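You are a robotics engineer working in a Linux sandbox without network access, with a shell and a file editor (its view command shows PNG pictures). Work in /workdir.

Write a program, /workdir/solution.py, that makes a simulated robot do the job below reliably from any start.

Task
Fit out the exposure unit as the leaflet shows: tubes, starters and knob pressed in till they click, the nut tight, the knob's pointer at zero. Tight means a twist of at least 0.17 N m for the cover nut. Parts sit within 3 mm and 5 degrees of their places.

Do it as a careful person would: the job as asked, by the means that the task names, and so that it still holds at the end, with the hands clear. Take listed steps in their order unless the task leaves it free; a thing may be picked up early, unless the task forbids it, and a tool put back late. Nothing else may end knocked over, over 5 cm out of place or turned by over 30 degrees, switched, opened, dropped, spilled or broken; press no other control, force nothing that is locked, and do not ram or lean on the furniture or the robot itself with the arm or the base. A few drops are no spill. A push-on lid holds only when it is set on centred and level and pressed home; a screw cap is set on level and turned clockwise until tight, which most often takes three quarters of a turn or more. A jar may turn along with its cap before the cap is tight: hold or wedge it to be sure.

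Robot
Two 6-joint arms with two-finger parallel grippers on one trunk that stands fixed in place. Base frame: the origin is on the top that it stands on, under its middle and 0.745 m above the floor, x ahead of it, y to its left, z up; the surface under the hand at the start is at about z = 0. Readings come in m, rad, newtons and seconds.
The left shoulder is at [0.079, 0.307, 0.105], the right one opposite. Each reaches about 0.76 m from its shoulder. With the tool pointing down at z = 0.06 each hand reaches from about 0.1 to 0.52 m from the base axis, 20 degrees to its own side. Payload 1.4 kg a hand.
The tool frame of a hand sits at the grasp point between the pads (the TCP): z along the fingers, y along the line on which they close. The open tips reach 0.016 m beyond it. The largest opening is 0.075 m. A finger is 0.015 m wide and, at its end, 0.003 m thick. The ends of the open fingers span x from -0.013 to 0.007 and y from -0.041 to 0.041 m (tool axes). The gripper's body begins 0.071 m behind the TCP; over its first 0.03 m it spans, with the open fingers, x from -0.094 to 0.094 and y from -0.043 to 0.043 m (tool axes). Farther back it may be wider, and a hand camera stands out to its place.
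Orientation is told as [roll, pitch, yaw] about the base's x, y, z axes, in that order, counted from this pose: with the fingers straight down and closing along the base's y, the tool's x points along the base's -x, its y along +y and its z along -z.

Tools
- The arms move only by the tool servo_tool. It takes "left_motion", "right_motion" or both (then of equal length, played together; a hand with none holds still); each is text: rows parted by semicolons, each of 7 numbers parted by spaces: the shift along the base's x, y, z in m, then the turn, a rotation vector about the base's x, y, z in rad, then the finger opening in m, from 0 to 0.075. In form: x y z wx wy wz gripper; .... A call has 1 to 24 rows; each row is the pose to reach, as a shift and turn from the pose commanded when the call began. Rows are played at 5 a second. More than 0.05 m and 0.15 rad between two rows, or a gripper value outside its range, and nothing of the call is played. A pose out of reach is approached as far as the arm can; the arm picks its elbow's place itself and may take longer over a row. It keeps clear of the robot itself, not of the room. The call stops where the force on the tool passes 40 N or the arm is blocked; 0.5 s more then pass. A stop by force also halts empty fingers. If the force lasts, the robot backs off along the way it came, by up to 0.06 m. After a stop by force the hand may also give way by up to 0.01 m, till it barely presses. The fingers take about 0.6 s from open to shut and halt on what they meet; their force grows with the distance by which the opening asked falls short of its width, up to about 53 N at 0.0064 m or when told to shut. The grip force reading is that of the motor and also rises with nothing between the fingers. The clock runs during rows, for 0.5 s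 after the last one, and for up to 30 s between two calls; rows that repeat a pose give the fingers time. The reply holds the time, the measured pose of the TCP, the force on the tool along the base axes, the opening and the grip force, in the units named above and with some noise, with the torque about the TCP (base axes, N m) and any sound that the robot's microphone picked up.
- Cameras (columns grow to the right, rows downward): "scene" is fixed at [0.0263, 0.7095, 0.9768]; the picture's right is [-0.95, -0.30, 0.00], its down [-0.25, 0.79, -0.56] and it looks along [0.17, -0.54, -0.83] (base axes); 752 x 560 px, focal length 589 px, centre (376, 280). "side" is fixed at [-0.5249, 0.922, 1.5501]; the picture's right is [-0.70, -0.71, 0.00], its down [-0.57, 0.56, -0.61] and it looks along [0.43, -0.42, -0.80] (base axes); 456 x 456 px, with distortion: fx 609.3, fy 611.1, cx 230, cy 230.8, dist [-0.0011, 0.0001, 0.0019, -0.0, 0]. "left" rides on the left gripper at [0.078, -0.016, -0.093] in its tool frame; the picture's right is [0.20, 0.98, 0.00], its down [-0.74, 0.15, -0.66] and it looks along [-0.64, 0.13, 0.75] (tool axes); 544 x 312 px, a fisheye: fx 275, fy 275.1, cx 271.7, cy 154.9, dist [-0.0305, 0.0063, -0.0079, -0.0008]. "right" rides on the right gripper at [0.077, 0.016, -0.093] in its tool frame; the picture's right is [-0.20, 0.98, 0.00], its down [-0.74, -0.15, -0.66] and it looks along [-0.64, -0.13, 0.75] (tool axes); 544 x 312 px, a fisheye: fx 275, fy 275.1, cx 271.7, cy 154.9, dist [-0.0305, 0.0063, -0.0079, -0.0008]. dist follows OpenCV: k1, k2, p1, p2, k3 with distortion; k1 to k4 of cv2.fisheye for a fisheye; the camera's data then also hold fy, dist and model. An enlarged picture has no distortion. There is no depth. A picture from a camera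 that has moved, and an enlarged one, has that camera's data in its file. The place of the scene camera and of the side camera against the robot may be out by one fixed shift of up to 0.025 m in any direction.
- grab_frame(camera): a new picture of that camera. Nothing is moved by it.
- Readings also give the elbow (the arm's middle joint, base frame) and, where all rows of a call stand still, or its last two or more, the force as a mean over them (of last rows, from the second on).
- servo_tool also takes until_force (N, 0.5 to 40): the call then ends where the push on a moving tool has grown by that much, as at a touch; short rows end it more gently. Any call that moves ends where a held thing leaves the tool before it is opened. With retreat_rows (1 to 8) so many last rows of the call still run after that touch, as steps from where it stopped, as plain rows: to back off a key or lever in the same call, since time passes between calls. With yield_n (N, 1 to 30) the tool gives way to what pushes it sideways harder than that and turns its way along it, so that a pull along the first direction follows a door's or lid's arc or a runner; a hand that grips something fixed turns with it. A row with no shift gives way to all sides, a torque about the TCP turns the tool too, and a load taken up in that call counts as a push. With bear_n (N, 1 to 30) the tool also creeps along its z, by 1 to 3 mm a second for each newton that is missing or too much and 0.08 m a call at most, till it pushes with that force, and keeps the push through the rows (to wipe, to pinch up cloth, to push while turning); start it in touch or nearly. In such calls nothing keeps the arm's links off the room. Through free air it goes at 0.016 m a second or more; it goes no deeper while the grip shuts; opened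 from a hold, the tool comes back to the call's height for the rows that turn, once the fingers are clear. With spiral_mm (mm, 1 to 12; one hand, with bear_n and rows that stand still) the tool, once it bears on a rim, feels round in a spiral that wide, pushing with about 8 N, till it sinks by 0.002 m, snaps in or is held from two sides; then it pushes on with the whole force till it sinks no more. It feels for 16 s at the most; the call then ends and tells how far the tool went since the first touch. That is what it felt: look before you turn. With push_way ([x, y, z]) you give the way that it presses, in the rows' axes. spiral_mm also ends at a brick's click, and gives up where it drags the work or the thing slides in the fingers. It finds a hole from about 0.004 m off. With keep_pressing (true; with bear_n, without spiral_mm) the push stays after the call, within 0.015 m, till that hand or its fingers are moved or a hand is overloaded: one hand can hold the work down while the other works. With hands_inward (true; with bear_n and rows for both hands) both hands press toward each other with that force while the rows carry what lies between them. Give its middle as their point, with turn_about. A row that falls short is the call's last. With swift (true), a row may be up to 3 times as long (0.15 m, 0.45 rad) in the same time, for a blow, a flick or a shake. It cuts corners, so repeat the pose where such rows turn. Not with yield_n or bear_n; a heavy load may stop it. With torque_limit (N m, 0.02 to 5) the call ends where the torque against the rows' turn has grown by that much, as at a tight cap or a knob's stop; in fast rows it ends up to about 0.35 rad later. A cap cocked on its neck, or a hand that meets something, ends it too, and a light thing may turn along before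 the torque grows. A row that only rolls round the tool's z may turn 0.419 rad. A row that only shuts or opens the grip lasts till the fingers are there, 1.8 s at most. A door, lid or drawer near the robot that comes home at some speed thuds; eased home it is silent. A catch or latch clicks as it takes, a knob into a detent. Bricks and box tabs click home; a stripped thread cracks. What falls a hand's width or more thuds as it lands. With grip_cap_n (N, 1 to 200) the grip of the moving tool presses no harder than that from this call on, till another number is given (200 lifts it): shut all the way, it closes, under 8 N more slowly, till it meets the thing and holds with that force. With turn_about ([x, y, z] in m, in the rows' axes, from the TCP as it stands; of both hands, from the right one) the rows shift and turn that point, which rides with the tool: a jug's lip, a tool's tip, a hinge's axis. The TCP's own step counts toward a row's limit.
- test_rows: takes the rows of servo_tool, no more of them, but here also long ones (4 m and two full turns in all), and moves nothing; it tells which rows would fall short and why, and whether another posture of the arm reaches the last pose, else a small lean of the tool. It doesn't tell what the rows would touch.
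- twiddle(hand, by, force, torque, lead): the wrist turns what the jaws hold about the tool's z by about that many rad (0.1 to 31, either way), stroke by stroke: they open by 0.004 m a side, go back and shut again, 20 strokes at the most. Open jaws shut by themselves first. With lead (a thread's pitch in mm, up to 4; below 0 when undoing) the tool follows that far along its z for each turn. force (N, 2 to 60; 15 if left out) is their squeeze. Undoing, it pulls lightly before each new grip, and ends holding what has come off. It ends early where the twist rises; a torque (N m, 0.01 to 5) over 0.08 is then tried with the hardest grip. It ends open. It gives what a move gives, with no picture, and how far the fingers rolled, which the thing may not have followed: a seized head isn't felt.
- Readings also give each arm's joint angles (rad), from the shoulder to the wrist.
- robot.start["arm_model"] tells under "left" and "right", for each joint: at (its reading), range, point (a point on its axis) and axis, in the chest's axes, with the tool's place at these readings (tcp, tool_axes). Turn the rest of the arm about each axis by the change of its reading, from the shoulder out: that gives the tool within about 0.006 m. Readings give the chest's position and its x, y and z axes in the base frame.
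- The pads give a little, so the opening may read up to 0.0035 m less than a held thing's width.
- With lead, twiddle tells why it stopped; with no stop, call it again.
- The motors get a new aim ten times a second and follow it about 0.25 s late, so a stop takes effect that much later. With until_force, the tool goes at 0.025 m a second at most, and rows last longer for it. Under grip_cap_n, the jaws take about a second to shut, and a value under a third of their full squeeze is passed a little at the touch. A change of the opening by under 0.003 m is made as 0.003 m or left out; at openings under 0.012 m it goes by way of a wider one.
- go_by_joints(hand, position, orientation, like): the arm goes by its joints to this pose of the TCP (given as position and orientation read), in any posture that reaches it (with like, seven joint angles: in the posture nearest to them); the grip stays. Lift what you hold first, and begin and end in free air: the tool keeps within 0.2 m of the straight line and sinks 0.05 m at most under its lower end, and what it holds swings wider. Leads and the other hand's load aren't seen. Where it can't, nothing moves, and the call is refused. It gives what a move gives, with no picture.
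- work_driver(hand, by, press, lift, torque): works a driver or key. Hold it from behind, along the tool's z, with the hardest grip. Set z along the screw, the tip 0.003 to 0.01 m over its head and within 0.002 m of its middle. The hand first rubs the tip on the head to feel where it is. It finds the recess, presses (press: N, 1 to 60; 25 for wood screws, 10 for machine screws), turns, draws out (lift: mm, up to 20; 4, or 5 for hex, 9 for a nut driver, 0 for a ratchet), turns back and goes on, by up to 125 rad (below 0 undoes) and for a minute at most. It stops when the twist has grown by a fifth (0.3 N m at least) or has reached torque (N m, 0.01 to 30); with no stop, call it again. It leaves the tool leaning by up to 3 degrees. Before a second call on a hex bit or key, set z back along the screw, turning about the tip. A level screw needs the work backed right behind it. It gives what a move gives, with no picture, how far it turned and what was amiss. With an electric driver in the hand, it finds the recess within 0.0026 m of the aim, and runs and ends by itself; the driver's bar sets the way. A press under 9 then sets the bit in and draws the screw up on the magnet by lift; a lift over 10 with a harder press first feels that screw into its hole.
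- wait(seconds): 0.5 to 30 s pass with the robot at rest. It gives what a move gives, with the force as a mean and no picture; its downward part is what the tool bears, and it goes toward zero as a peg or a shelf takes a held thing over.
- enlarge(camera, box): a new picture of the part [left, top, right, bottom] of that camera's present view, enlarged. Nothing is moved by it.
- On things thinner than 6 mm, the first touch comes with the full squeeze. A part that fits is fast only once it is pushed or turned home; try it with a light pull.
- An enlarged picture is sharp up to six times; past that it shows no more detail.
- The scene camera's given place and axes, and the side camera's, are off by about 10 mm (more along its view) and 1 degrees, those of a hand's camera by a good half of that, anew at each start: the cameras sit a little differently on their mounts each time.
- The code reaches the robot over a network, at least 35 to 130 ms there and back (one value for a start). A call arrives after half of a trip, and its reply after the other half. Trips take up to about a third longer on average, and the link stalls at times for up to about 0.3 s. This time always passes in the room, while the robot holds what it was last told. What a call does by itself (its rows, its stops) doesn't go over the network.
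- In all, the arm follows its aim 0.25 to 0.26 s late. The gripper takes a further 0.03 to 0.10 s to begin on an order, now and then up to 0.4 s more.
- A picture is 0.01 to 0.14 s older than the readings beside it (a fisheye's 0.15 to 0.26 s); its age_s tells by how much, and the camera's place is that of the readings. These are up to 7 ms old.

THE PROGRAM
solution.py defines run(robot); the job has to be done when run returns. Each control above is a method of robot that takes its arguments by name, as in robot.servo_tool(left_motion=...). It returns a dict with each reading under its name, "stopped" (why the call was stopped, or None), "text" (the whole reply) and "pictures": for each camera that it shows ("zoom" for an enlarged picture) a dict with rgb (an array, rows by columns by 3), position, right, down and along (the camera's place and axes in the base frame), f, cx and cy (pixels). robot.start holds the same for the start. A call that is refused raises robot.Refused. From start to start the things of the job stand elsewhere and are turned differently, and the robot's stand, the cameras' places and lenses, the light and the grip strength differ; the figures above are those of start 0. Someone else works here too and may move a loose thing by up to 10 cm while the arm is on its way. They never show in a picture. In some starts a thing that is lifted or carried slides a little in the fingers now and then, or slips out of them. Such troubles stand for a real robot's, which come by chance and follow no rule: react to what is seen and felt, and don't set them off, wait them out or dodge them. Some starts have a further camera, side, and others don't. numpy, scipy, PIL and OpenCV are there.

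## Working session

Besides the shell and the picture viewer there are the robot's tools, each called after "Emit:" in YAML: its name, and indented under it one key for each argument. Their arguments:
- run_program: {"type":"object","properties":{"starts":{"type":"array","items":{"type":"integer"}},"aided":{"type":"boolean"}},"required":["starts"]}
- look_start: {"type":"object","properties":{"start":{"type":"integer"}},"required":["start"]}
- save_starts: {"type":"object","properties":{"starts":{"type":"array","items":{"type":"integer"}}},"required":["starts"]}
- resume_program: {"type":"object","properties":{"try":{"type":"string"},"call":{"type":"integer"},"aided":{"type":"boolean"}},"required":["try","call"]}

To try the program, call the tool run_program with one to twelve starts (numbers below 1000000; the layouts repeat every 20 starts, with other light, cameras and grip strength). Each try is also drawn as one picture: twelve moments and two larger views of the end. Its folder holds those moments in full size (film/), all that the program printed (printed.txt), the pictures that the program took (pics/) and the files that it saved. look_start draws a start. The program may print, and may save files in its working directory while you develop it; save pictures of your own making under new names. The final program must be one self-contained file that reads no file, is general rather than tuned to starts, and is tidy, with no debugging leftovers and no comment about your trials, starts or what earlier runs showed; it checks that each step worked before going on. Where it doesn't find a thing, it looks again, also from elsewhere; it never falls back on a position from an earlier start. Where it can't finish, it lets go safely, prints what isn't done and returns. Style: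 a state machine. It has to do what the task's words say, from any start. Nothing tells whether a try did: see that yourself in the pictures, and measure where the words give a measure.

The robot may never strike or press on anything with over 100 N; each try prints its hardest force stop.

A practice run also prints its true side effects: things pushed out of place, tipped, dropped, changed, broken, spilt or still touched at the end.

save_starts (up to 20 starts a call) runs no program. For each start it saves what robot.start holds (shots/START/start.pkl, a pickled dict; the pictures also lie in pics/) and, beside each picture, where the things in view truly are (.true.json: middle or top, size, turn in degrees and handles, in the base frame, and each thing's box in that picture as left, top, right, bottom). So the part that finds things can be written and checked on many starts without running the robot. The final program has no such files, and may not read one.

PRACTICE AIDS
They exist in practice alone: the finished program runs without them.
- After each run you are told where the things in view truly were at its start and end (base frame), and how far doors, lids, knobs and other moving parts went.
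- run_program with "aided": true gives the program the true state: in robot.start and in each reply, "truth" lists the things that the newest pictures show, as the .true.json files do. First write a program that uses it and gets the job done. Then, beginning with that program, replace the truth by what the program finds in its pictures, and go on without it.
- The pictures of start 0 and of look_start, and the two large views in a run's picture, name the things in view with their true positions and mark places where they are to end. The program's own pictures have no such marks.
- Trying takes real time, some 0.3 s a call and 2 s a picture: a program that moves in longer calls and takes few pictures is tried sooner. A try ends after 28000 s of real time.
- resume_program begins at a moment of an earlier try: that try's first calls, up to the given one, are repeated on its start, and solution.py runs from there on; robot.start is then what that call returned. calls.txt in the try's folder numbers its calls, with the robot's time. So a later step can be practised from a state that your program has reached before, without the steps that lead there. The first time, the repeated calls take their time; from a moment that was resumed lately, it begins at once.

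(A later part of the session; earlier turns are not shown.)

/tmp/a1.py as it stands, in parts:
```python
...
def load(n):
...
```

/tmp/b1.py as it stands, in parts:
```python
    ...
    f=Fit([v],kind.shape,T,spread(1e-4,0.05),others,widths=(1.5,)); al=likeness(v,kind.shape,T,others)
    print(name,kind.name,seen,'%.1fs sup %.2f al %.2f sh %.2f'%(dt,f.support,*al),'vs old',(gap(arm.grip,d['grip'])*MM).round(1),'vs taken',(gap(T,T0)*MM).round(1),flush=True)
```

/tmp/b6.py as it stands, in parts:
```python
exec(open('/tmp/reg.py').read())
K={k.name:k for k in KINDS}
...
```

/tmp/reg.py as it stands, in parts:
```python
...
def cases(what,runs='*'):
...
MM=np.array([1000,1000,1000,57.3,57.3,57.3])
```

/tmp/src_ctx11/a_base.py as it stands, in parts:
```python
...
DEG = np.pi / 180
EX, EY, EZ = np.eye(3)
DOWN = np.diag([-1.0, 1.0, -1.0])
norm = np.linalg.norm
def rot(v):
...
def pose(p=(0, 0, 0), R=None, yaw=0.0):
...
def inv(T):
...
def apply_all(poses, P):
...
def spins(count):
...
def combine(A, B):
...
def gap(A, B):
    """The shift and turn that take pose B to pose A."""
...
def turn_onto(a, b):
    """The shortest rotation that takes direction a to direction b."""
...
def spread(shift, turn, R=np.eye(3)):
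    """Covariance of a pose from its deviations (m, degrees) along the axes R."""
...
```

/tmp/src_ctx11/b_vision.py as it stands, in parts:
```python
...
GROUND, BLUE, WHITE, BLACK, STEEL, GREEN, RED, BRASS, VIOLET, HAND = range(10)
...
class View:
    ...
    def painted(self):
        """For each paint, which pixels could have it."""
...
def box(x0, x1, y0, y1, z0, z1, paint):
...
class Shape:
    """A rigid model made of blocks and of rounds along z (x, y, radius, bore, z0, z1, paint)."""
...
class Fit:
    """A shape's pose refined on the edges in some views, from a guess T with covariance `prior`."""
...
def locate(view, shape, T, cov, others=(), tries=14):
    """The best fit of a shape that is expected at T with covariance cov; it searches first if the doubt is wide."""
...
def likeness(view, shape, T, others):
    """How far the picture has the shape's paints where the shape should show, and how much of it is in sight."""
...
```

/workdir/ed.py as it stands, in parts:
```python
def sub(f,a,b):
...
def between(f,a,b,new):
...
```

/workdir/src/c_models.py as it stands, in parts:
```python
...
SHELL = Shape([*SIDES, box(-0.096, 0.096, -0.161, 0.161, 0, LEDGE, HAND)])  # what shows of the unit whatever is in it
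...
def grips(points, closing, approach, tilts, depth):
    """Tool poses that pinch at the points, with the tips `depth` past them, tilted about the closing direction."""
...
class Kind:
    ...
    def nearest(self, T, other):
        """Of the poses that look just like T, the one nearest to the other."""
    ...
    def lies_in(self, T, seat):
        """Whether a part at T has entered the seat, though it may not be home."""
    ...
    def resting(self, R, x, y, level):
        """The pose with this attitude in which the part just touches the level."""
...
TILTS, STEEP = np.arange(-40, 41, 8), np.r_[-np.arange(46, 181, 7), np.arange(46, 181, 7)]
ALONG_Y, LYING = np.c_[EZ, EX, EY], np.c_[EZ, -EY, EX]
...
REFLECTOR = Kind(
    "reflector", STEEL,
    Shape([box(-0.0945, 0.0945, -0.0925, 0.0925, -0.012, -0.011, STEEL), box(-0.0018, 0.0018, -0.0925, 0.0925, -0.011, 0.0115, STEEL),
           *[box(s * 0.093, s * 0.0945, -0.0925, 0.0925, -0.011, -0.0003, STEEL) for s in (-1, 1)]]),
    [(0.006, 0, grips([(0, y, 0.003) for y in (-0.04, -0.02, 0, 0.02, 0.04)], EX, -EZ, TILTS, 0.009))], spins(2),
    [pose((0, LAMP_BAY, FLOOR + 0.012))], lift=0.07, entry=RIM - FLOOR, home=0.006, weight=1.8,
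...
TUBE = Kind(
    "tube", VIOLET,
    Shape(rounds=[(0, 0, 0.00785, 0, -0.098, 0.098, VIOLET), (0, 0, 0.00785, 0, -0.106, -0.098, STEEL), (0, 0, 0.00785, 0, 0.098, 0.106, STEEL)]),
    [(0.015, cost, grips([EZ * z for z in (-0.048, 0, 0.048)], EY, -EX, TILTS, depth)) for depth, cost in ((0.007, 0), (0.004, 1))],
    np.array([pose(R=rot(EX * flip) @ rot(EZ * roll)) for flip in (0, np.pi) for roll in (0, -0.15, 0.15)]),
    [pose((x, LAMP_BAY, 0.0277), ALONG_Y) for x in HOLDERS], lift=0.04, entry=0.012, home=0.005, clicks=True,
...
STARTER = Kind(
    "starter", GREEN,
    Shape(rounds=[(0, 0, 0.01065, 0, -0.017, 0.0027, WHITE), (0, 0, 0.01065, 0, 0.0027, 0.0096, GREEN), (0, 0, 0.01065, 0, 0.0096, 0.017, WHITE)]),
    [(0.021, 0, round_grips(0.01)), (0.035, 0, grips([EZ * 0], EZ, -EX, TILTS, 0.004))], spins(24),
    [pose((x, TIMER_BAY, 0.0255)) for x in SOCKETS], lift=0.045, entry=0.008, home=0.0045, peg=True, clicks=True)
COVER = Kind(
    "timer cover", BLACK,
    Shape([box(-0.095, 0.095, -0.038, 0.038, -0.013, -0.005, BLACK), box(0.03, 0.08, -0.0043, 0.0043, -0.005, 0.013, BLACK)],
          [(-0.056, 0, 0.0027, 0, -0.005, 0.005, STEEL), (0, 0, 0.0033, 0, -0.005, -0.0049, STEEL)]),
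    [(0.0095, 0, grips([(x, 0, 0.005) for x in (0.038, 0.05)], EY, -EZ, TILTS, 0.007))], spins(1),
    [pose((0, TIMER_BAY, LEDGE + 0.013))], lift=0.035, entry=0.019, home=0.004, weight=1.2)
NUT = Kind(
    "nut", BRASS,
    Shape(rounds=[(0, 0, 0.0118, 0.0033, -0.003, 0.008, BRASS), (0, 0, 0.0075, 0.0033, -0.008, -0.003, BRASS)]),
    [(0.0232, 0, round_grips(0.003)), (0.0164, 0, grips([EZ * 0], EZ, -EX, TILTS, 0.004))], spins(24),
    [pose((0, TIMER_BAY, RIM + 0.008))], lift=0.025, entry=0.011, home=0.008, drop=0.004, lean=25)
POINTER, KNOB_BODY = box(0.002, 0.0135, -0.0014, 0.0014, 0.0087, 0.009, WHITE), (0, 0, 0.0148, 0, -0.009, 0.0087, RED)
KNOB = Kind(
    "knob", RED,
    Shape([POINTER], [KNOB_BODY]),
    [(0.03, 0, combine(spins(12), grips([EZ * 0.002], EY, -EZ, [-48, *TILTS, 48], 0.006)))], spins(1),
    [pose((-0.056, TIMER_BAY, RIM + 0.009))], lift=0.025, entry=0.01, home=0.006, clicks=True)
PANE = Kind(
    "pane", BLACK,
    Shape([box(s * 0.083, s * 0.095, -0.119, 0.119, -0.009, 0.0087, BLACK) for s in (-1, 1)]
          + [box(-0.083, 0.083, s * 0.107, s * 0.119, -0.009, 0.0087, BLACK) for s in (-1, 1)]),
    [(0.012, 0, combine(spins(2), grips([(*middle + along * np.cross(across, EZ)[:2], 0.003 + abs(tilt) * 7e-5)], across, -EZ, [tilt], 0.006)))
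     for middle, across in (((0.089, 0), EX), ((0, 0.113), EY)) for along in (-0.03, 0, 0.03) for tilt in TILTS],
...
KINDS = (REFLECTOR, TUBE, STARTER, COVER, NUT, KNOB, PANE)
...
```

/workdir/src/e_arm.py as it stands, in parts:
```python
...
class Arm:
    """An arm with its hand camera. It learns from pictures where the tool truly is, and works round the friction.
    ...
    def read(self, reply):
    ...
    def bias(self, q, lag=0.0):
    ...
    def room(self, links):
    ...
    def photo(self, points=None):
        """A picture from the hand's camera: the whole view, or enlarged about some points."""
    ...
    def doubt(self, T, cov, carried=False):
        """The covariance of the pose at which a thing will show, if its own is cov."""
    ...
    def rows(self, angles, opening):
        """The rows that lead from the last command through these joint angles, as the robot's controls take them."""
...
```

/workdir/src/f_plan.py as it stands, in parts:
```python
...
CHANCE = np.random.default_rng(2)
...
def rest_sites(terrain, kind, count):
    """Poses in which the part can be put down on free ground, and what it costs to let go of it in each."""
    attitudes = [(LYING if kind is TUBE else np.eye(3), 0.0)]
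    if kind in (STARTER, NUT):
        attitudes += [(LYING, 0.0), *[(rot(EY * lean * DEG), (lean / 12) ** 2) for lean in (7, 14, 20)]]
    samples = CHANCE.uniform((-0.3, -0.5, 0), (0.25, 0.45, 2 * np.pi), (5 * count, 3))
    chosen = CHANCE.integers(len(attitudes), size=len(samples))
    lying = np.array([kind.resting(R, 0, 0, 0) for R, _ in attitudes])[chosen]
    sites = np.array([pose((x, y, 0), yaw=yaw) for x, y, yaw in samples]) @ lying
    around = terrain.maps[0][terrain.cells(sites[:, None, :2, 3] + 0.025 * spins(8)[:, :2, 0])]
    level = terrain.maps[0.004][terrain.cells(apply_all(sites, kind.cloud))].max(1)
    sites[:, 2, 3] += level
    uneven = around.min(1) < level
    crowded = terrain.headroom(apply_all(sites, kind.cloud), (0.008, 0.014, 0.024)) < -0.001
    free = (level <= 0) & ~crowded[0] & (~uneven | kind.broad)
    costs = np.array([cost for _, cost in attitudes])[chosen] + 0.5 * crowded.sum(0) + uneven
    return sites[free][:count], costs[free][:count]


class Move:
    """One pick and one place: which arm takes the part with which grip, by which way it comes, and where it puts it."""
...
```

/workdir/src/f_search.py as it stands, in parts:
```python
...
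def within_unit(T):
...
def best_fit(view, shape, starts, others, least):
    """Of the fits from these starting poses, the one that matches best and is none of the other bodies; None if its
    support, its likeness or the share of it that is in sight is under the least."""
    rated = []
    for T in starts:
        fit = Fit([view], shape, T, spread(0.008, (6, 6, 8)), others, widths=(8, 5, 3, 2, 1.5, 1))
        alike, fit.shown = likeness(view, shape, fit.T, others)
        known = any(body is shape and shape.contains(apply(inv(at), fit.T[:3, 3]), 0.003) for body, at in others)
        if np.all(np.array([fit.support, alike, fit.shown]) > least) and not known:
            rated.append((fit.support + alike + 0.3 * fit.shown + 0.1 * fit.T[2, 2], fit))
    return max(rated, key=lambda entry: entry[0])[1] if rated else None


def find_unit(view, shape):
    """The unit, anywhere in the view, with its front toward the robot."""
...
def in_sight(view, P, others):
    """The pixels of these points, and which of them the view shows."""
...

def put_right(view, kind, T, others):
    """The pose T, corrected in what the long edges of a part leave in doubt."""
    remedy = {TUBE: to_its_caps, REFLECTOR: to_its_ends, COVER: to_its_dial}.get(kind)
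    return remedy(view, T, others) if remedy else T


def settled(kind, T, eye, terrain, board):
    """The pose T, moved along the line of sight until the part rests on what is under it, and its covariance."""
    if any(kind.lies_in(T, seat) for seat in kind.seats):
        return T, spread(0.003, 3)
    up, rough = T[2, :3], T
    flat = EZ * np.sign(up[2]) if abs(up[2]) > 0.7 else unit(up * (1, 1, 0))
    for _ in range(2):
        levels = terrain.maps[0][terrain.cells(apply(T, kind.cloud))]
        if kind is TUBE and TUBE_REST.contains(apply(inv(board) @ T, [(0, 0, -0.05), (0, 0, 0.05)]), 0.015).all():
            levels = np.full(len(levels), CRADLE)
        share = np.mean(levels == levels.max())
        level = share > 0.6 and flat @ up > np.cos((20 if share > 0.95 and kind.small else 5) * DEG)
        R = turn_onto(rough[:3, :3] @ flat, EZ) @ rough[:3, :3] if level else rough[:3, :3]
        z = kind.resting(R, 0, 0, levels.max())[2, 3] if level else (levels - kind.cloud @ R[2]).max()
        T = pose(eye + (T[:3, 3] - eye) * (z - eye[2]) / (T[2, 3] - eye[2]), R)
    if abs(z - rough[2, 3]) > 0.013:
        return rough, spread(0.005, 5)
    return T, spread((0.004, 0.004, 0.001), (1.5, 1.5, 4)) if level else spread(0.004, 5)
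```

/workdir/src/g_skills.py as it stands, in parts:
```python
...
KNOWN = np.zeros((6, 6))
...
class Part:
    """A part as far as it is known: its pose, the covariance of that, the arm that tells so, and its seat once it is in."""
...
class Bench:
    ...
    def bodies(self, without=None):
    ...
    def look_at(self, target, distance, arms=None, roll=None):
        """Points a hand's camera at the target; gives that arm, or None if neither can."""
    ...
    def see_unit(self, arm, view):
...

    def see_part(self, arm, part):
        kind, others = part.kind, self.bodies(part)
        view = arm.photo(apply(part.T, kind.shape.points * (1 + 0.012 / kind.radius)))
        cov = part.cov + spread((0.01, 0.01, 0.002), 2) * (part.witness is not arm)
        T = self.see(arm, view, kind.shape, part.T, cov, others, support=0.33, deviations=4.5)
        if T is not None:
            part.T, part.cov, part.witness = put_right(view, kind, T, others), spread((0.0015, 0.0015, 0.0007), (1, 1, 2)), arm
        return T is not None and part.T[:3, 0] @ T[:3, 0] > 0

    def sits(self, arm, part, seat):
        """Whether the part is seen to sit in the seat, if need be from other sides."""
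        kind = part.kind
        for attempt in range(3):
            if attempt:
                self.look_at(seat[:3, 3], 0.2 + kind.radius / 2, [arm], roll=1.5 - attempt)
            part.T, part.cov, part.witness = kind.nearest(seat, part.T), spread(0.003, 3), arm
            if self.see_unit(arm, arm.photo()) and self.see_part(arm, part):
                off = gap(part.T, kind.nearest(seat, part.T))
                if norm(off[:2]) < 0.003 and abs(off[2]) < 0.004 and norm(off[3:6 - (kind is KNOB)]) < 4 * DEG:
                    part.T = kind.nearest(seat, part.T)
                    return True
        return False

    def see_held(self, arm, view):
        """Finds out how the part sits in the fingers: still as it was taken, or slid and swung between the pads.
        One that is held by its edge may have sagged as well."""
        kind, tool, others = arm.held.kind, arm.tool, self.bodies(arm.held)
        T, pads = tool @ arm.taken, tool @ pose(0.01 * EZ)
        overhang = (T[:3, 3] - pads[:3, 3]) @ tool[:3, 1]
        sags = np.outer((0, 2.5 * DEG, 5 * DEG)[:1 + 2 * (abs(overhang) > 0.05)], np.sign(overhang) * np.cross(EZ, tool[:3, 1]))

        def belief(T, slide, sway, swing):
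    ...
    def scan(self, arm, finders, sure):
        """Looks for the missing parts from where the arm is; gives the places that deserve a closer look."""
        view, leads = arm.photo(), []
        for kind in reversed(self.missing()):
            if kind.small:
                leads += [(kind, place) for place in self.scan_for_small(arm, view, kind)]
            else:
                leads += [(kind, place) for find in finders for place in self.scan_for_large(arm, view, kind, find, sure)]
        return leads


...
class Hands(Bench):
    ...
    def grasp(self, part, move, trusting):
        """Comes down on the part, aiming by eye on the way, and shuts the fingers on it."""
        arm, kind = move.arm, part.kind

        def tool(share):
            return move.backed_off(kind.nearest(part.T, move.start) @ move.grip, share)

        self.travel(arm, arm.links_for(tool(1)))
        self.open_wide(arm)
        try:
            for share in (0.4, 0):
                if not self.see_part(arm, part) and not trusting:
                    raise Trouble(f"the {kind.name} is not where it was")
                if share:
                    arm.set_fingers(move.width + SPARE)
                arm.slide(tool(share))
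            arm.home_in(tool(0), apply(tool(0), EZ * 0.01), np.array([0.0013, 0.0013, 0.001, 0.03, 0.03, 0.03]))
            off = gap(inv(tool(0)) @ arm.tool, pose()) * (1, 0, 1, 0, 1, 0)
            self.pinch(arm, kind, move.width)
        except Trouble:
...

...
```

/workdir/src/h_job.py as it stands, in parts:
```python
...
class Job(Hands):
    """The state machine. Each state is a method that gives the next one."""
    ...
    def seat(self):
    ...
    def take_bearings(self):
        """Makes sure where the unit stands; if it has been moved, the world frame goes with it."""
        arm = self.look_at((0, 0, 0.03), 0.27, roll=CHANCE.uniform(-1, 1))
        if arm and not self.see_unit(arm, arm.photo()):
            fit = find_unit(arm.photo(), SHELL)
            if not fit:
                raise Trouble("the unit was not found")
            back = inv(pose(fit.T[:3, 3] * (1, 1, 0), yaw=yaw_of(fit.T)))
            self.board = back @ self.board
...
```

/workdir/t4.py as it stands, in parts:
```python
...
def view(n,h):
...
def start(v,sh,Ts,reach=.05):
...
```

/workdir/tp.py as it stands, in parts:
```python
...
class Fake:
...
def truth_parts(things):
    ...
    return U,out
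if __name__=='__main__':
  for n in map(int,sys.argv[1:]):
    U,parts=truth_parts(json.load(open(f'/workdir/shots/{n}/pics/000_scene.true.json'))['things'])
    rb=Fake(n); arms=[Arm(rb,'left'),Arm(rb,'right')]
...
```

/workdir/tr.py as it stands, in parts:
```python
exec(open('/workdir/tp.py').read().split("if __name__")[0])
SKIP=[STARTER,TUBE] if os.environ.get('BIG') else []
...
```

```bash
cd /workdir; cat > e_tmp.py <<'E'
from ed import *
sub('f_search.py',' + 0.3 * fit.shown + 0.1 * fit.T[2, 2], fit))',' + 0.3 * fit.shown, fit))')
sub('f_search.py','''def put_right(''','''def to_its_collar(view, T, others):
    """The nut's pose, turned over if its collar shows on the other side."""
    kept, turned_over = (Fit([view], NUT.shape, option, spread(0.002, 2), others, widths=(5, 3, 1.5, 1)) for option in (T, T @ pose(0.005 * EZ, DOWN)))
    return turned_over.T if turned_over.support > max(kept.support + 0.1, 0.6) else T


def to_its_pointer(view, T, others):
    """The knob's pose, turned about its axis to where its pointer shows."""
    line = np.linspace((0.005, 0, 0.009), (0.012, 0, 0.009), 8)
    pixels, shown = in_sight(view, apply_all(T @ spins(120), line).reshape(-1, 3), others)
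    white = (shown & view.painted()[WHITE][pixels] & (view.rgb[pixels][:, 1] > 90)).reshape(120, -1).mean(1)
    best = ndimage.uniform_filter1d(white, 5, mode="wrap").argmax()
    return T @ spins(120)[best] if white[best] > 0.6 and white[0] < 0.2 else T


def put_right(''')
sub('f_search.py','''    """The pose T, corrected in what the long edges of a part leave in doubt."""
    remedy = {TUBE: to_its_caps, REFLECTOR: to_its_ends, COVER: to_its_dial}.get(kind)''','''    """The pose T, corrected in what the outline of a part leaves in doubt."""
    remedy = {TUBE: to_its_caps, REFLECTOR: to_its_ends, COVER: to_its_dial, NUT: to_its_collar, KNOB: to_its_pointer}.get(kind)''')
sub('f_search.py','''    if any(kind.lies_in(T, seat) for seat in kind.seats):
        return T, spread(0.003, 3)''','''    if kind.broad and within_unit(T) or any(kind.lies_in(T, seat) for seat in kind.seats):
        return T, spread(0.003, 3)''')
sub('g_skills.py','''        cov = part.cov + spread((0.01, 0.01, 0.002), 2) * (part.witness is not arm)
''','''        cov = part.cov + spread((0.01, 0.01, 0.002), 2) * (part.witness is not arm) * min(norm(part.T[:2, 3]) / 0.3, 1) ** 2
''')
sub('g_skills.py','''    def see_part(self, arm, part):
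''','''    def see_part(self, arm, part):
        """Whether the part shows about where and how it is thought to lie; it is then known better."""
''')
sub('g_skills.py','return T is not None and part.T[:3, 0] @ T[:3, 0] > 0','return T is not None and norm(gap(part.T, T)[3:]) < 1')
sub('g_skills.py','''                if not self.see_part(arm, part) and not trusting:
''','''                far_off = share and move.way[1].any()
                if not (self.see_part(arm, part) or trusting or far_off):
''')
between('h_job.py','''        arm = self.look_at((0, 0, 0.03), 0.27, roll=CHANCE''','''            back = inv(''','''        arm = self.look_at((0, 0, 0.03), 0.27, roll=CHANCE.uniform(-1, 1))
        fit = arm and not self.see_unit(arm, arm.photo()) and find_unit(arm.photo(), SHELL)
        if fit:
''')
sub('c_models.py','''    Shape([POINTER], [KNOB_BODY]),
    [(0.03, 0, combine(spins(12), grips([EZ * 0.002], EY, -EZ, [-48, *TILTS, 48], 0.006)))], spins(1),''','''    Shape([POINTER], [(0, 0, 0.0148, 0.003, -0.009, 0, RED), (0, 0, 0.0148, 0, 0, 0.0087, RED)]),
    [(0.03, 0, combine(spins(12)[:6], grips([EZ * 0.002], EY, -EZ, [-48, *TILTS, 48], 0.006))),
     (0.03, 1, combine(spins(12)[:6], grips([EZ * 0], EY, -EZ, STEEP[np.abs(np.abs(STEEP) - 95) > 20], 0.005)))], spins(1),''')
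sub('f_plan.py','if kind in (STARTER, NUT):','if kind.small:')
E
python3 e_tmp.py; grep -n KNOB_BODY src/*; cat > /tmp/b7.py <<'E'
exec(open('/tmp/reg.py').read())
print(len(KNOB.grips))
K={k.name:k for k in KINDS}
for name,d,job,arm,v in cases('part',sys.argv[1]):
    kind=K[d['kind']]
    if kind not in (NUT,KNOB,PANE) or d['T'] is None: continue
    part=min((p for p in job.parts if p.kind is kind),key=lambda p:norm(p.T[:3,3]-d['T0'][:3,3])); others=job.bodies(part)
    f=locate(v,kind.shape,d['T0'],arm.doubt(d['T0'],d['cov']),others)
    T=put_right(v,kind,f.T,others)
    if kind is PANE or norm(gap(T,f.T))>0: print(name,kind.name,'sup %.2f al %.2f sh %.2f'%(f.support,*likeness(v,kind.shape,f.T,others)),(gap(T,f.T)*MM).round(), (gap(f.T,kind.nearest(kind.seats[0],f.T))*MM).round(1),flush=True)
E
python3 /tmp/b7.py '*'; python3 /tmp/b1.py '*' nut knob; python3 /tmp/b6.py '*' | grep knob
```

```text
src/c_models.py:155:POINTER, KNOB_BODY = box(0.002, 0.0135, -0.0014, 0.0014, 0.0087, 0.009, WHITE), (0, 0, 0.0148, 0, -0.009, 0.0087, RED)
src/g_skills.py:171:                      [(Shape(rounds=[KNOB_BODY]), T)], widths=(5, 3, 1.5, 1), spacing=3)
516
start0 0647_part pane sup 0.74 al 0.97 sh 0.78 [0. 0. 0. 0. 0. 0.] [176.8 323.5 -46.8   0.1  -0.    2.9]
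start0 0650_part pane sup 0.76 al 0.98 sh 0.81 [0. 0. 0. 0. 0. 0.] [174.9 325.2 -47.2   0.   -0.    3.2]
start0 0675_part pane sup 0.51 al 0.56 sh 0.82 [0. 0. 0. 0. 0. 0.] [ 0.1  6.3  0.5 -5.4 -1.8  0.5]
start0 0679_part pane sup 0.46 al 0.59 sh 0.70 [0. 0. 0. 0. 0. 0.] [-0.2  5.2 -2.9 -4.3  0.1 -0. ]
start0 0682_part pane sup 0.52 al 0.59 sh 0.64 [0. 0. 0. 0. 0. 0.] [-0.7  1.   1.4 -4.6 -1.  -0.1]
start1 0672_part pane sup 0.63 al 0.96 sh 0.90 [0. 0. 0. 0. 0. 0.] [100.6 363.5 -46.6   0.4  -0.1  13.2]
start1 0675_part pane sup 0.71 al 0.96 sh 0.92 [0. 0. 0. 0. 0. 0.] [100.3 363.3 -46.9   0.4   0.   13.3]
start1 0697_part pane sup 0.53 al 0.78 sh 0.91 [0. 0. 0. 0. 0. 0.] [-0.4 -0.   0.2 -0.1 -0.2 -0.2]
start18 0501_part nut sup 0.53 al 0.93 sh 1.00 [  0.   0.   5.  -0. 180.  -1.] [ 10.7 -35.6  -4.8  -0.4   0.2   0. ]
start18 0504_part nut sup 0.46 al 0.91 sh 0.99 [  0.   0.   5.  -0. 180.  -1.] [ 10.7 -35.4  -4.6  -0.3   0.2   0. ]
start18 1423_part pane sup 0.71 al 0.95 sh 0.16 [0. 0. 0. 0. 0. 0.] [ 81.3 296.4 -47.1   0.1   0.1  -0.2]
start18 1426_part pane sup 0.71 al 0.98 sh 0.17 [0. 0. 0. 0. 0. 0.] [ 81.1 297.2 -47.3   0.2   0.2  -0.1]
start18 1445_part pane sup 0.40 al 0.69 sh 0.16 [0. 0. 0. 0. 0. 0.] [-0.2  0.7 -0.1  0.1 -0.  -0. ]
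start2 0721_part pane sup 0.67 al 0.97 sh 0.39 [0. 0. 0. 0. 0. 0.] [158.9 336.4 -48.1   0.1   0.1  32. ]
start2 0724_part pane sup 0.78 al 0.98 sh 0.40 [0. 0. 0. 0. 0. 0.] [158.4 338.1 -47.7   0.1  -0.1  32.2]
start2 0746_part pane sup 0.49 al 0.71 sh 0.39 [0. 0. 0. 0. 0. 0.] [-1.4  2.3 -2.7  0.2  1.9  0.1]
start3 0683_part pane sup 0.78 al 0.89 sh 0.98 [0. 0. 0. 0. 0. 0.] [123.9 354.7 -47.    0.2  -0.1  20.6]
start3 0686_part pane sup 0.79 al 0.91 sh 0.97 [0. 0. 0. 0. 0. 0.] [123.9 354.9 -47.    0.2  -0.1  20.6]
start3 0707_part pane sup 0.67 al 0.81 sh 0.92 [0. 0. 0. 0. 0. 0.] [ 0.4  0.3  0.2 -0.1 -0.  -0.3]
start0 0490_held nut True 0.9s sup 0.74 al 0.60 sh 0.93 vs old [-0. -0.  0.  0.  0. -0.] vs taken [ 0.2 -0.1  0.4 -1.6 -0.1 -0. ]
start0 0494_held nut True 1.0s sup 0.70 al 0.84 sh 0.93 vs old [ 0. -0.  0. -0.  0.  0.] vs taken [ 0.2  0.   0.4 -0.6 -1.2 -0. ]
start0 0496_held nut True 1.0s sup 0.62 al 0.28 sh 0.93 vs old [ 0. -0. -0.  0. -0. -0.] vs taken [ 0.3  0.1  0.2 -0.6 -1.2  0.2]
start0 0620_held knob True 1.0s sup 0.53 al 0.91 sh 0.97 vs old [ 0.  0. -0. -0.  0. -0.] vs taken [ 0.1 -0.2  0.6 -0.7 -0.5 -0.1]
start0 0623_held knob True 0.8s sup 0.66 al 0.84 sh 0.98 vs old [ 0. -0. -0. -0.  0. -0.] vs taken [-0.6 -0.3  1.2 -0.8  1.9  0. ]
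start0 0625_held knob True 0.8s sup 0.62 al 0.83 sh 0.98 vs old [ 0. -0. -0. -0.  0. -0.] vs taken [-0.7 -0.4  0.7 -0.7  0.9  0.1]
start1 0518_held nut True 1.1s sup 0.78 al 0.94 sh 0.93 vs old [-0.  0.  0. -0.  0. -0.] vs taken [-0.  -0.1  0.  -0.1  0.1 -0. ]
start1 0522_held nut True 1.0s sup 0.75 al 0.97 sh 0.93 vs old [ 0.  0. -0. -0.  0.  0.] vs taken [-0.4  0.   0.4  0.  -0.2  0. ]
start1 0524_held nut True 1.0s sup 0.72 al 0.96 sh 0.93 vs old [ 0.  0. -0.  0.  0. -0.] vs taken [ 0.5 -0.1 -0.1  0.2 -0.4  0. ]
start1 0645_held knob True 1.0s sup 0.58 al 0.87 sh 0.97 vs old [-0. -0.  0.  0.  0. -0.] vs taken [ 0.1 -0.2  0.2 -2.1  2.  -0.3]
start1 0651_held knob True 0.3s sup 0.81 al 0.90 sh 0.97 vs old [ 0.  0. -0. -0. -0. -0.] vs taken [-0.1  0.1  1.   2.3  0.5 -0.1]
start1 0653_held knob True 0.1s sup 0.81 al 0.94 sh 0.97 vs old [ 0.  0. -0. -0. -0.  0.] vs taken [-0.2 -0.4  0.6 -0.9  0.3 -0.1]
start18 0457_held nut True 1.1s sup 0.69 al 0.94 sh 0.95 vs old [-0. -0.  0.  0. -0. -0.] vs taken [ 0.7  0.4  0.2 -0.5  0.2 -0. ]
start18 0483_held nut True 0.4s sup 0.83 al 0.85 sh 0.95 vs old [ 0. -0. -0.  0.  0.  0.] vs taken [-0.4 -1.7 -0.2 -0.   0.1  0. ]
start18 0512_held nut True 1.2s sup 0.89 al 0.89 sh 0.95 vs old [ -2.   -0.   -4.7   0.2 179.9   0.6] vs taken [ -0.2  -0.6   4.5 173.4 -45.    3.1]
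start18 0516_held nut True 1.3s sup 0.86 al 0.95 sh 0.95 vs old [ -2.   -0.1  -4.7   0.1 180.    0.1] vs taken [  -0.6   -0.     4.6    0.5 -179.3   -0.4]
start18 0518_held nut True 1.1s sup 0.86 al 0.95 sh 0.94 vs old [  -2.    -0.1   -4.6   -0.  -180.    -0.1] vs taken [   0.8   -0.8    4.4   -3.3 -176.8  -29.5]
start18 1183_held nut True 0.4s sup 0.86 al 0.65 sh 0.96 vs old [-0. -0.  0. -0.  0. -0.] vs taken [-0.4 -0.8 -1.2  0.1  0.1 -0. ]
start18 1187_held nut True 1.1s sup 0.67 al 0.72 sh 0.96 vs old [ 0.  0.  0.  0.  0. -0.] vs taken [-0.1 -1.2  0.9  0.   0.  -0.2]
start18 1208_held nut True 1.0s sup 0.79 al 0.79 sh 0.93 vs old [ 0.  0. -0. -0.  0. -0.] vs taken [ 0.   0.3  1.3 -0.   0.   0.1]
start18 1212_held nut True 1.0s sup 0.66 al 0.92 sh 0.93 vs old [-0.  0.  0.  0. -0.  0.] vs taken [-0.5  0.1 -0.6  0.5  0.9 -0. ]
start18 1227_held nut True 1.0s sup 0.77 al 0.96 sh 0.93 vs old [ 0.  0. -0.  0.  0. -0.] vs taken [-0.6  0.3  0.6 -0.1  0.3  0. ]
start18 1231_held nut True 1.0s sup 0.77 al 0.97 sh 0.93 vs old [ 0.  0. -0. -0.  0. -0.] vs taken [-0.5 -0.   0.5 -0.   0.2  0. ]
start18 1233_held nut True 1.0s sup 0.78 al 0.95 sh 0.93 vs old [-0.  0.  0.  0. -0.  0.] vs taken [-0.3 -0.1  0.6 -0.2  0.1  0.1]
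start18 1382_held knob True 1.1s sup 0.57 al 0.66 sh 0.97 vs old [ 0. -0.  0.  0.  0. -0.] vs taken [0.2 0.4 0.  0.5 0.3 0. ]
start18 1387_held knob True 1.1s sup 0.67 al 0.89 sh 0.97 vs old [ 1.   0.1 -1.   1.  -2.5 -1.3] vs taken [-0.2  0.2  0.7  0.5  1.   0.7]
start18 1389_held knob True 1.1s sup 0.70 al 0.79 sh 0.97 vs old [-0. -0.  0. -0.  0.  0.] vs taken [-0.6  0.6 -0.2 -0.6 -0.7 -0.7]
start18 1400_held knob True 1.0s sup 0.69 al 0.85 sh 0.97 vs old [ 1.   0.1 -1.   0.9 -2.4 -1.2] vs taken [-0.2  0.2  0.7  0.5  1.1  0.6]
start18 1402_held knob True 1.0s sup 0.68 al 0.52 sh 0.97 vs old [-0. -0.  0. -0.  0.  0.] vs taken [-0.6  0.4 -0.1 -0.2 -0.6 -0.3]
start2 0531_held nut True 0.4s sup 0.82 al 0.94 sh 0.93 vs old [-0.  0. -0.  0.  0.  0.] vs taken [ 0.3  0.1 -0.1  0.9  0.2 -0. ]
start2 0535_held nut True 1.1s sup 0.80 al 0.95 sh 0.94 vs old [-0. -0.  0.  0. -0.  0.] vs taken [-0.1 -0.1  0.1  0.5 -0.1  0. ]
start2 0537_held nut True 1.1s sup 0.74 al 0.94 sh 0.94 vs old [-0.  0.  0. -0.  0. -0.] vs taken [ 0.2 -0.   0.   0.4 -0.2  0.1]
start2 0681_held knob True 1.3s sup 0.42 al 0.93 sh 0.96 vs old [ 0. -0. -0. -0.  0.  0.] vs taken [ 0.  -0.1 -0.1 -0.7 -0.6 -0. ]
start2 0686_held knob True 1.0s sup 0.61 al 0.80 sh 0.96 vs old [ 0. -0. -0.  0.  0. -0.] vs taken [-0.2 -0.6  0.6 -1.   0.4 -0.1]
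start2 0688_held knob True 0.9s sup 0.56 al 0.69 sh 0.96 vs old [ 0.  0. -0.  0.  0.  0.] vs taken [-0.2 -0.3  0.5 -0.6  0.5  0.2]
start3 0443_held nut True 1.2s sup 0.68 al 0.95 sh 0.90 vs old [-0.  0.  0. -0.  0. -0.] vs taken [ 0.  -0.1 -0.1 -0.   0.  -0.1]
start3 0447_held nut True 1.0s sup 0.68 al 0.95 sh 0.90 vs old [ 0.  0. -0.  0. -0.  0.] vs taken [ 0.   0.1 -0.1 -0.1 -0.  -0.1]
start3 0465_held nut True 0.3s sup 0.83 al 0.96 sh 0.91 vs old [-0.  0. -0.  0. -0.  0.] vs taken [ 0.1 -1.3 -0.8 -0.4 -0.1  0. ]
start3 0469_held nut True 0.3s sup 0.85 al 0.96 sh 0.91 vs old [ 0.  0. -0. -0. -0.  0.] vs taken [ 1.1  0.1  1.1  0.2 -0.4 -0. ]
start3 0487_held nut True 0.4s sup 0.80 al 0.95 sh 0.92 vs old [ 0.  0. -0.  0. -0.  0.] vs taken [-0.3 -0.1  0.4 -0.1 -0.1  0. ]
start3 0492_held nut True 1.0s sup 0.79 al 0.95 sh 0.92 vs old [-0.  0.  0.  0. -0.  0.] vs taken [-0.2  0.1  0.3 -0.1 -0.1  0. ]
start3 0494_held nut True 1.1s sup 0.76 al 0.94 sh 0.92 vs old [-0.  0.  0. -0. -0. -0.] vs taken [-0.1  0.1  0.2 -0.1 -0.1 -0. ]
start3 0621_held knob True 1.3s sup 0.43 al 0.84 sh 0.97 vs old [-0.  0. -0.  0.  0.  0.] vs taken [-0.2  0.2 -0.1 -1.2 -1.2  0.5]
start3 0626_held knob True 0.9s sup 0.57 al 0.77 sh 0.97 vs old [ 0.  0. -0. -0.  0. -0.] vs taken [-0.3 -0.2 -0.   0.1 -0.9  0.4]
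start3 0628_held knob True 0.9s sup 0.67 al 0.76 sh 0.97 vs old [ 0. -0. -0.  0.  0. -0.] vs taken [-0.3 -0.2 -0.   0.3 -0.6  0.2]
start3 0640_held knob True 0.9s sup 0.57 al 0.77 sh 0.97 vs old [ 0.  0. -0.  0. -0.  0.] vs taken [-0.4 -0.4  0.   0.2 -1.   0.6]
start3 0642_held knob True 0.9s sup 0.63 al 0.80 sh 0.97 vs old [-0. -0.  0. -0.  0.  0.] vs taken [-0.2 -0.1 -0.  -0.  -0.1  0.2]
start5 0520_held nut True 1.0s sup 0.68 al 0.96 sh 0.89 vs old [ 0. -0. -0. -0. -0.  0.] vs taken [ 0.4 -0.2 -0.  -0.  -0.1  0.4]
start5 0524_held nut True 1.0s sup 0.68 al 0.96 sh 0.89 vs old [-0. -0.  0. -0.  0.  0.] vs taken [ 0.1  0.5 -0.   0.  -0.   0.4]
start0 0035_small  knob       1.00: 0.83+0.98  -0.08: 0.67+0.94  -1.00: 0.80+0.95
start1 0034_small  knob       1.00: 0.82+0.96  -0.02: 0.68+0.95  -1.00: 0.77+0.95
start18 0034_small  knob       1.00: 0.86+0.96  -0.27: 0.54+0.90  -1.00: 0.81+0.94
start2 0042_small  knob       1.00: 0.84+0.96  -0.31: 0.36+0.88  -1.00: 0.75+0.92
start3 0039_small  knob       1.00: 0.86+0.98   0.02: 0.25+0.90  -1.00: 0.74+0.94
start5 0034_small  knob       1.00: 0.84+0.98  -0.16: 0.41+0.93  -1.00: 0.79+0.98
start5 0041_small  knob       1.00: 0.90+0.99  -0.17: 0.19+0.89  -1.00: 0.76+0.95
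start8 0035_small  knob       1.00: 0.89+0.97  -0.30: 0.55+0.91  -1.00: 0.84+0.94
```

```bash
cd /workdir; cat > e_tmp.py <<'E'
from ed import *
between('f_search.py','def to_its_pointer(','def put_right(','''def to_its_pointer(view, T, others):
    """The knob's pose, turned about its axis, or over, to where its pointer shows."""
    options = combine(np.array([T, T @ pose(R=DOWN)]), spins(120))
    lines = apply_all(options, np.linspace((0.005, 0, 0.009), (0.012, 0, 0.009), 8))
    pixels, shown = in_sight(view, lines.reshape(-1, 3), [(KNOB.shape, T), *others])
    white = (shown & view.painted()[WHITE][pixels] & (view.rgb[pixels][:, 1] > 90)).reshape(2, 120, -1).mean(2)
    best = ndimage.uniform_filter1d(white, 7, mode="wrap").argmax()
    return options[best] if white.flat[best] > 0.6 and white[0, 0] < 0.2 else T


''')
E
python3 e_tmp.py; cat > /tmp/b8.py <<'E'
exec(open('/tmp/reg.py').read())
K={k.name:k for k in KINDS}; rows={}
for name,d,job,arm,v in cases('part',sys.argv[1]):
    kind=K[d['kind']]
    if d['T'] is None: continue
    if kind is KNOB:
        others=[b for b in job.bodies() if b[0] is not KNOB.shape]; T=locate(v,kind.shape,d['T0'],arm.doubt(d['T0'],d['cov']),others).T
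        print(name,[ (gap(put_right(v,KNOB,T@V,others),T)*MM)[3:].round().tolist() for V in (pose(),pose(yaw=1),pose(yaw=2.5)@pose(R=DOWN))])
    if not np.allclose(d['cov'],spread(0.003,3)) or not any(norm(d['T0'][:3,3]-s[:3,3])<1e-6 for s in kind.seats): continue
    off=gap(d['T'],kind.nearest(d['T0'],d['T']))*MM
    rows.setdefault(kind.name,[]).append((norm(off[:2]),off[2],norm(off[3:5]),abs(off[5]),name))
for k,r in rows.items():
    A=np.array([x[:4] for x in r]); print(k,len(r),'median',np.median(np.abs(A),0).round(1),'90%',np.percentile(np.abs(A),90,axis=0).round(1))
    for x in r:
        if x[0]>2 or abs(x[1])>2.5 or x[2]*DEG*K[k].radius>0.003: print('    ',np.round(x[:4],1),x[4])
E
python3 /tmp/b8.py '*'; ls /tmp/rp
```

```text
start0 0613_part [[0.0, 0.0, 0.0], [-0.0, -0.0, 0.0], [0.0, 0.0, -1.0]]
start0 0616_part [[0.0, 0.0, 0.0], [-0.0, 0.0, 0.0], [0.0, -0.0, -1.0]]
start0 0640_part [[0.0, 0.0, 0.0], [-0.0, 0.0, 0.0], [0.0, -0.0, -1.0]]
start0 0643_part [[0.0, 0.0, 0.0], [0.0, 0.0, 0.0], [-0.0, -0.0, -1.0]]
start1 0638_part [[0.0, 0.0, 0.0], [0.0, 0.0, -3.0], [0.0, 0.0, -1.0]]
start1 0641_part [[0.0, 0.0, 0.0], [-0.0, -0.0, 0.0], [0.0, 0.0, -1.0]]
start1 0665_part [[0.0, 0.0, 0.0], [0.0, 0.0, 0.0], [-0.0, -0.0, -1.0]]
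start1 0668_part [[0.0, 0.0, 0.0], [0.0, 0.0, 0.0], [-0.0, -0.0, -1.0]]
start18 1375_part [[0.0, 0.0, 0.0], [0.0, 0.0, 0.0], [-0.0, -0.0, -1.0]]
start18 1378_part [[0.0, 0.0, 0.0], [0.0, 0.0, 0.0], [-0.0, -0.0, -1.0]]
start18 1416_part [[0.0, 0.0, 0.0], [0.0, -0.0, -3.0], [0.0, -0.0, -1.0]]
start18 1419_part [[0.0, 0.0, 0.0], [-0.0, 0.0, -3.0], [-0.0, 0.0, -4.0]]
start2 0674_part [[0.0, 0.0, 0.0], [0.0, -0.0, 0.0], [0.0, -0.0, 2.0]]
start2 0677_part [[0.0, 0.0, 0.0], [0.0, -0.0, 3.0], [0.0, -0.0, 2.0]]
start2 0701_part [[0.0, 0.0, 0.0], [0.0, 0.0, 0.0], [-0.0, -0.0, -1.0]]
start2 0715_part [[0.0, 0.0, 0.0], [0.0, -0.0, 0.0], [-0.0, 0.0, -1.0]]
start2 0718_part [[0.0, 0.0, 0.0], [0.0, -0.0, 0.0], [-0.0, 0.0, -1.0]]
start3 0614_part [[0.0, 0.0, 0.0], [0.0, -0.0, 0.0], [0.0, -0.0, 2.0]]
start3 0617_part [[0.0, 0.0, 0.0], [0.0, -0.0, 0.0], [-0.0, 0.0, -1.0]]
start3 0655_part [[0.0, 0.0, 0.0], [0.0, 0.0, 0.0], [-0.0, -0.0, -1.0]]
start3 0673_part [[0.0, 0.0, 0.0], [0.0, -0.0, -3.0], [0.0, -0.0, -1.0]]
start3 0676_part [[0.0, 0.0, 0.0], [0.0, -0.0, 0.0], [-0.0, 0.0, -1.0]]
start3 0680_part [[0.0, 0.0, 0.0], [-0.0, -0.0, -3.0], [-0.0, -0.0, -1.0]]
start5 0710_part [[0.0, 0.0, 0.0], [-0.0, -0.0, 0.0], [0.0, 0.0, -1.0]]
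start5 0713_part [[0.0, 0.0, 0.0], [-1.0, -3.0, 57.0], [-2.0, -180.0, -9.0]]
start5 0737_part [[0.0, 0.0, 0.0], [0.0, -0.0, 0.0], [-0.0, 0.0, -1.0]]
start5 0740_part [[0.0, 0.0, 0.0], [0.0, -0.0, 0.0], [-0.0, 0.0, -1.0]]
start8 0608_part [[0.0, 0.0, 0.0], [0.0, 0.0, 0.0], [-0.0, -0.0, -1.0]]
start8 0611_part [[0.0, 0.0, 0.0], [0.0, -0.0, 0.0], [-0.0, 0.0, -1.0]]
start8 0634_part [[0.0, 0.0, 0.0], [0.0, 0.0, 0.0], [-0.0, -0.0, -1.0]]
start8 0637_part [[0.0, 0.0, 0.0], [0.0, 0.0, 0.0], [-0.0, -0.0, -1.0]]
reflector 8 median [1.2 0.4 0.2 0.1] 90% [2.1 0.6 0.5 0.2]
     [2.  0.1 0.1 0. ] start1 0085_part
     [2.3 0.5 0.2 0.2] start2 0121_part
tube 50 median [0.5 0.9 0.3 0.2] 90% [1.2 1.9 0.8 0.4]
     [0.8 2.4 1.9 0.6] start1 0204_part
     [0.2 2.1 1.7 0. ] start18 0209_part
     [0.2 0.5 2.  0.8] start2 0256_part
     [1.4 3.  0.5 0.3] start3 0222_part
     [ 1.8 -0.6  2.4  1.4] start8 0236_part
starter 51 median [0.3 1.  1.2 0. ] 90% [0.7 2.8 1.8 0. ]
     [ 0.3 -3.1  1.1  0. ] start0 0444_part
     [ 0.3 -2.7  0.9  0. ] start1 0477_part
     [ 0.8 -4.9  4.2  0. ] start1 0479_part
     [ 0.1 -2.7  1.3  0. ] start18 0416_part
     [ 0.2 -2.8  1.   0. ] start2 0480_part
     [ 0.2 -2.8  0.8  0. ] start3 0405_part
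     [ 0.2 -3.2  1.2  0. ] start3 0407_part
     [ 0.4 -3.3  1.2  0. ] start5 0480_part
     [ 0.3 -3.1  1.1  0. ] start5 0482_part
     [ 0.3 -2.7  0.8  0. ] start8 0415_part
     [ 0.4 -2.5  2.2  0. ] start8 0417_part
timer cover 7 median [1.6 2.4 2.2 0.1] 90% [1.8 3.2 2.5 0.1]
     [1.6 3.3 2.6 0. ] start0 0480_part
     [1.  3.1 0.8 0.1] start1 0508_part
     [1.8 3.1 2.3 0. ] start18 0446_part
     [1.6 2.3 2.2 0.1] start2 0517_part
     [1.5 2.4 2.2 0.1] start3 0433_part
     [1.8 2.2 2.3 0.1] start5 0507_part
     [1.7 2.4 2.2 0.2] start8 0448_part
nut 7 median [0.2 0.1 0.2 0. ] 90% [0.4 0.3 0.5 0. ]
knob 8 median [0.8 0.3 1.6 0.9] 90% [1.4 0.8 3.1 2. ]
pane 9 median [0.9 0.4 1.5 0.1] 90% [5.3 2.7 4.9 0.3]
     [6.2 0.4 5.7 0.5] start0 0675_part
     [ 5.1 -2.9  4.3  0. ] start0 0679_part
     [1.2 1.3 4.7 0.1] start0 0682_part
     [ 2.7 -2.6  1.9  0.1] start2 0746_part
     [0.9 2.3 1.5 0.3] start8 0663_part
019_start0
019_start1
019_start10
019_start18
019_start2
019_start3
019_start5
019_start8
```

```bash
cd /workdir; cat > e_tmp.py <<'E'
from ed import *
between('g_skills.py','    def sits(','    def see_held(','''    def sits(self, arm, part, seat):
        """Whether the part is seen to sit in the seat, if need be from other sides. The pane is looked at as a whole,
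        since it would hardly slant with an edge on the rim."""
        kind, slant = part.kind, (1.4 if part.kind is PANE else 4) * DEG
        for attempt, roll in enumerate((None, 0.5, -0.5)):
            if attempt or kind is PANE:
                self.look_at(seat[:3, 3], 0.35 if kind is PANE else 0.2 + kind.radius / 2, [arm], roll)
            part.T, part.cov, part.witness = kind.nearest(seat, part.T), spread(0.003, 3), arm
            if self.see_unit(arm, arm.photo()) and self.see_part(arm, part):
                off = gap(part.T, kind.nearest(seat, part.T))
                if norm(off[:2]) < 0.003 and abs(off[2]) < 0.004 and norm(off[3:6 - (kind is KNOB)]) < slant:
                    part.T = kind.nearest(seat, part.T)
                    return True
        return False

''')
sub('c_models.py','''POINTER, KNOB_BODY = box(0.002, 0.0135, -0.0014, 0.0014, 0.0087, 0.009, WHITE), (0, 0, 0.0148, 0, -0.009, 0.0087, RED)
''','''POINTER = box(0.002, 0.0135, -0.0014, 0.0014, 0.0087, 0.009, WHITE)
KNOB_BODY = [(0, 0, 0.0148, 0.003, -0.009, 0, RED), (0, 0, 0.0148, 0, 0, 0.0087, RED)]
''')
sub('c_models.py','Shape([POINTER], [(0, 0, 0.0148, 0.003, -0.009, 0, RED), (0, 0, 0.0148, 0, 0, 0.0087, RED)]),','Shape([POINTER], KNOB_BODY),')
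sub('g_skills.py','Shape(rounds=[KNOB_BODY])','Shape(rounds=KNOB_BODY)')
E
python3 e_tmp.py; cat tp.py | head -40; cat > /tmp/k1.py <<'E'
exec(open('/workdir/tp.py').read().split("if __name__")[0])
Arm.would_reach=lambda a,p,o: a.room(p).min()>=0
Job.travel=lambda *a: None
rng=np.random.default_rng(0)
for n in (0,2,3,7):
  for trial in range(4):
    U,parts=truth_parts(json.load(open(f'/workdir/shots/{n}/pics/000_scene.true.json'))['things'])
    b=Job(Fake(n)); b.parts=[Part(k,T,KNOWN,None) for k,T in parts]
    def put(a,links): a.q=links-a.bias(links); a.q=links-a.bias(a.q); a.aim=a.q.copy()
    for a in b.arms: a.base=pose(-U); put(a,a.parked)
    for kind in KINDS[:5]:
        for part,s in zip([p for p in b.parts if p.kind is kind],kind.seats): part.T=s; part.seat=s
    part=next(p for p in b.parts if p.kind is KNOB); kind=KNOB
    R=rot(EZ*rng.uniform(0,6.3))@[np.eye(3),DOWN,LYING,LYING][trial]@rot(EZ*rng.uniform(0,6.3))
    part.T=kind.resting(R,*part.T[:2,3],0); line='%d up %.0f:'%(n,R[2,2])
    for step in range(5):
        t0=time.time(); m=Move(b,part,kind.seats); line+=' [%s cost %.1f tilt %.0f->%.0f end-up %.2f %.1fs]'%(m.arm.name[0],m.cost,np.arccos(-(m.start@m.grip)[2,2])/DEG,np.arccos(-(m.end@m.grip)[2,2])/DEG,m.end[2,2],time.time()-t0)
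        part.T=m.end
        if m.seat is not None or np.isinf(m.cost): break
        if m.end[2,2]>0.8: part.T=kind.resting(turn_onto(m.end[:3,2],EZ)@m.end[:3,:3],*m.end[:2,3],0)
    print(line,flush=True)
E
python3 /tmp/k1.py
```

```text
exec(open('/workdir/devlib.py').read())
class Fake:
    def __init__(s,n): s.start=pickle.load(open(f'/workdir/shots/{n}/start.pkl','rb'))
NAMES={'reflector':REFLECTOR,'ultraviolet tube':TUBE,'lamp starter':STARTER,'timer cover':COVER,'cover nut':NUT,'timer knob':KNOB,'framed pane':PANE}
def truth_parts(things):
    U=np.array([t for t in things if t['name']=='exposure unit'][0]['centre'])*(1,1,0)+(0,0,0.009)
    out=[]
    for t in things:
        k=NAMES.get(t['name'])
        if not k: continue
        c=np.array(t['centre'])-U; y=np.radians(t['yaw'])
        if k is TUBE: R=rot(EZ*y)@LYING
        elif k in (STARTER,NUT) and t['tilt']>45: R=rot(EZ*(y-np.pi/2))@LYING
        else: R=rot(EZ*(y+np.pi/2))
        out.append([k,pose(c,R)])
    return U,out
if __name__=='__main__':
  for n in map(int,sys.argv[1:]):
    U,parts=truth_parts(json.load(open(f'/workdir/shots/{n}/pics/000_scene.true.json'))['things'])
    rb=Fake(n); arms=[Arm(rb,'left'),Arm(rb,'right')]
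    for a in arms: a.base=pose(-U)
    print('start',n,U)
    for kind in KINDS:
        seats=list(kind.seats)
        for part in [p for p in parts if p[0] is kind]:
            for step in range(4):
                t0=time.time()
                bodies=[(UNIT,pose()),(BOARD,pose()),(LEAFLET,pose()),(WALLS,pose()),(TUBE_REST,pose()),(STAND,pose(-U))]+[(p[0].shape,p[1]) for p in parts if p is not part]
                ter=Terrain([apply(T,P) for sh,T in bodies for P in sh.pieces])
                try: m=Move(arms,[ter,ter],kind,kind.tidy(part[1]),seats)
                except Trouble as e: print('   !!',e,part[1][:3,3]); break
                tl=lambda T: np.degrees(np.arccos(np.clip(-(T@m.grip)[2,2],-1,1)))
                print('  %-11s %-5s cost %.1f from %s tilt %.0f to %s tilt %.0f lean %.0f grip %s w %.3f %s %.1fs'%(kind.name,m.arm.name,m.cost,np.round(m.start[:3,3]*1000),tl(m.start),np.round(m.end[:3,3]*1000),tl(m.end),np.degrees(np.arccos(np.clip(m.end[2,2],-1,1))),np.round(m.grip[:3,3]*1000),m.width,'SEAT' if m.seat is not None else '',time.time()-t0))
                part[1]=m.end
                if m.seat is not None:
                    seats=[s for s in seats if s is not m.seat]; break
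                if kind.round and m.end[2,2]>0.9: part[1]=kind.resting(np.eye(3),*m.end[:2,3],0 if (m.end[0,3]>-0.195 and abs(m.end[1,3])<0.47) else TABLE)
0 up 1: [r cost 2.0 tilt 16->16 end-up 1.00 0.1s]
0 up -1: [l cost inf tilt 132->41 end-up 0.99 2.4s]
0 up 0: [l cost inf tilt 130->48 end-up 1.00 3.1s]
0 up 0: [r cost inf tilt 89->179 end-up 1.00 2.5s]
2 up 1: [r cost 1.2 tilt 32->32 end-up 1.00 0.1s]
2 up -1: [r cost inf tilt 1->179 end-up 1.00 2.2s]
2 up 0: [r cost 13.6 tilt 39->53 end-up 1.00 2.2s] [r cost 0.6 tilt 16->16 end-up 1.00 0.1s]
2 up 0: [r cost inf tilt 91->179 end-up 1.00 2.2s]
3 up 1: [r cost 1.8 tilt 16->16 end-up 1.00 0.1s]
3 up -1: [l cost inf tilt 132->41 end-up 0.99 2.3s]
3 up 0: [l cost inf tilt 122->41 end-up 0.99 2.4s]
3 up 0: [r cost 12.4 tilt 42->42 end-up 0.97 2.3s] [r cost 1.4 tilt 24->24 end-up 1.00 0.1s]
7 up 1: [r cost 0.1 tilt 16->16 end-up 1.00 0.1s]
7 up -1: [r cost inf tilt 1->179 end-up 1.00 2.4s]
7 up 0: [r cost 9.1 tilt 42->45 end-up 0.99 2.3s] [r cost 0.1 tilt 16->16 end-up 1.00 0.1s]
7 up 0: [r cost 9.9 tilt 43->36 end-up 0.97 2.4s] [r cost 0.1 tilt 16->16 end-up 1.00 0.2s]
```

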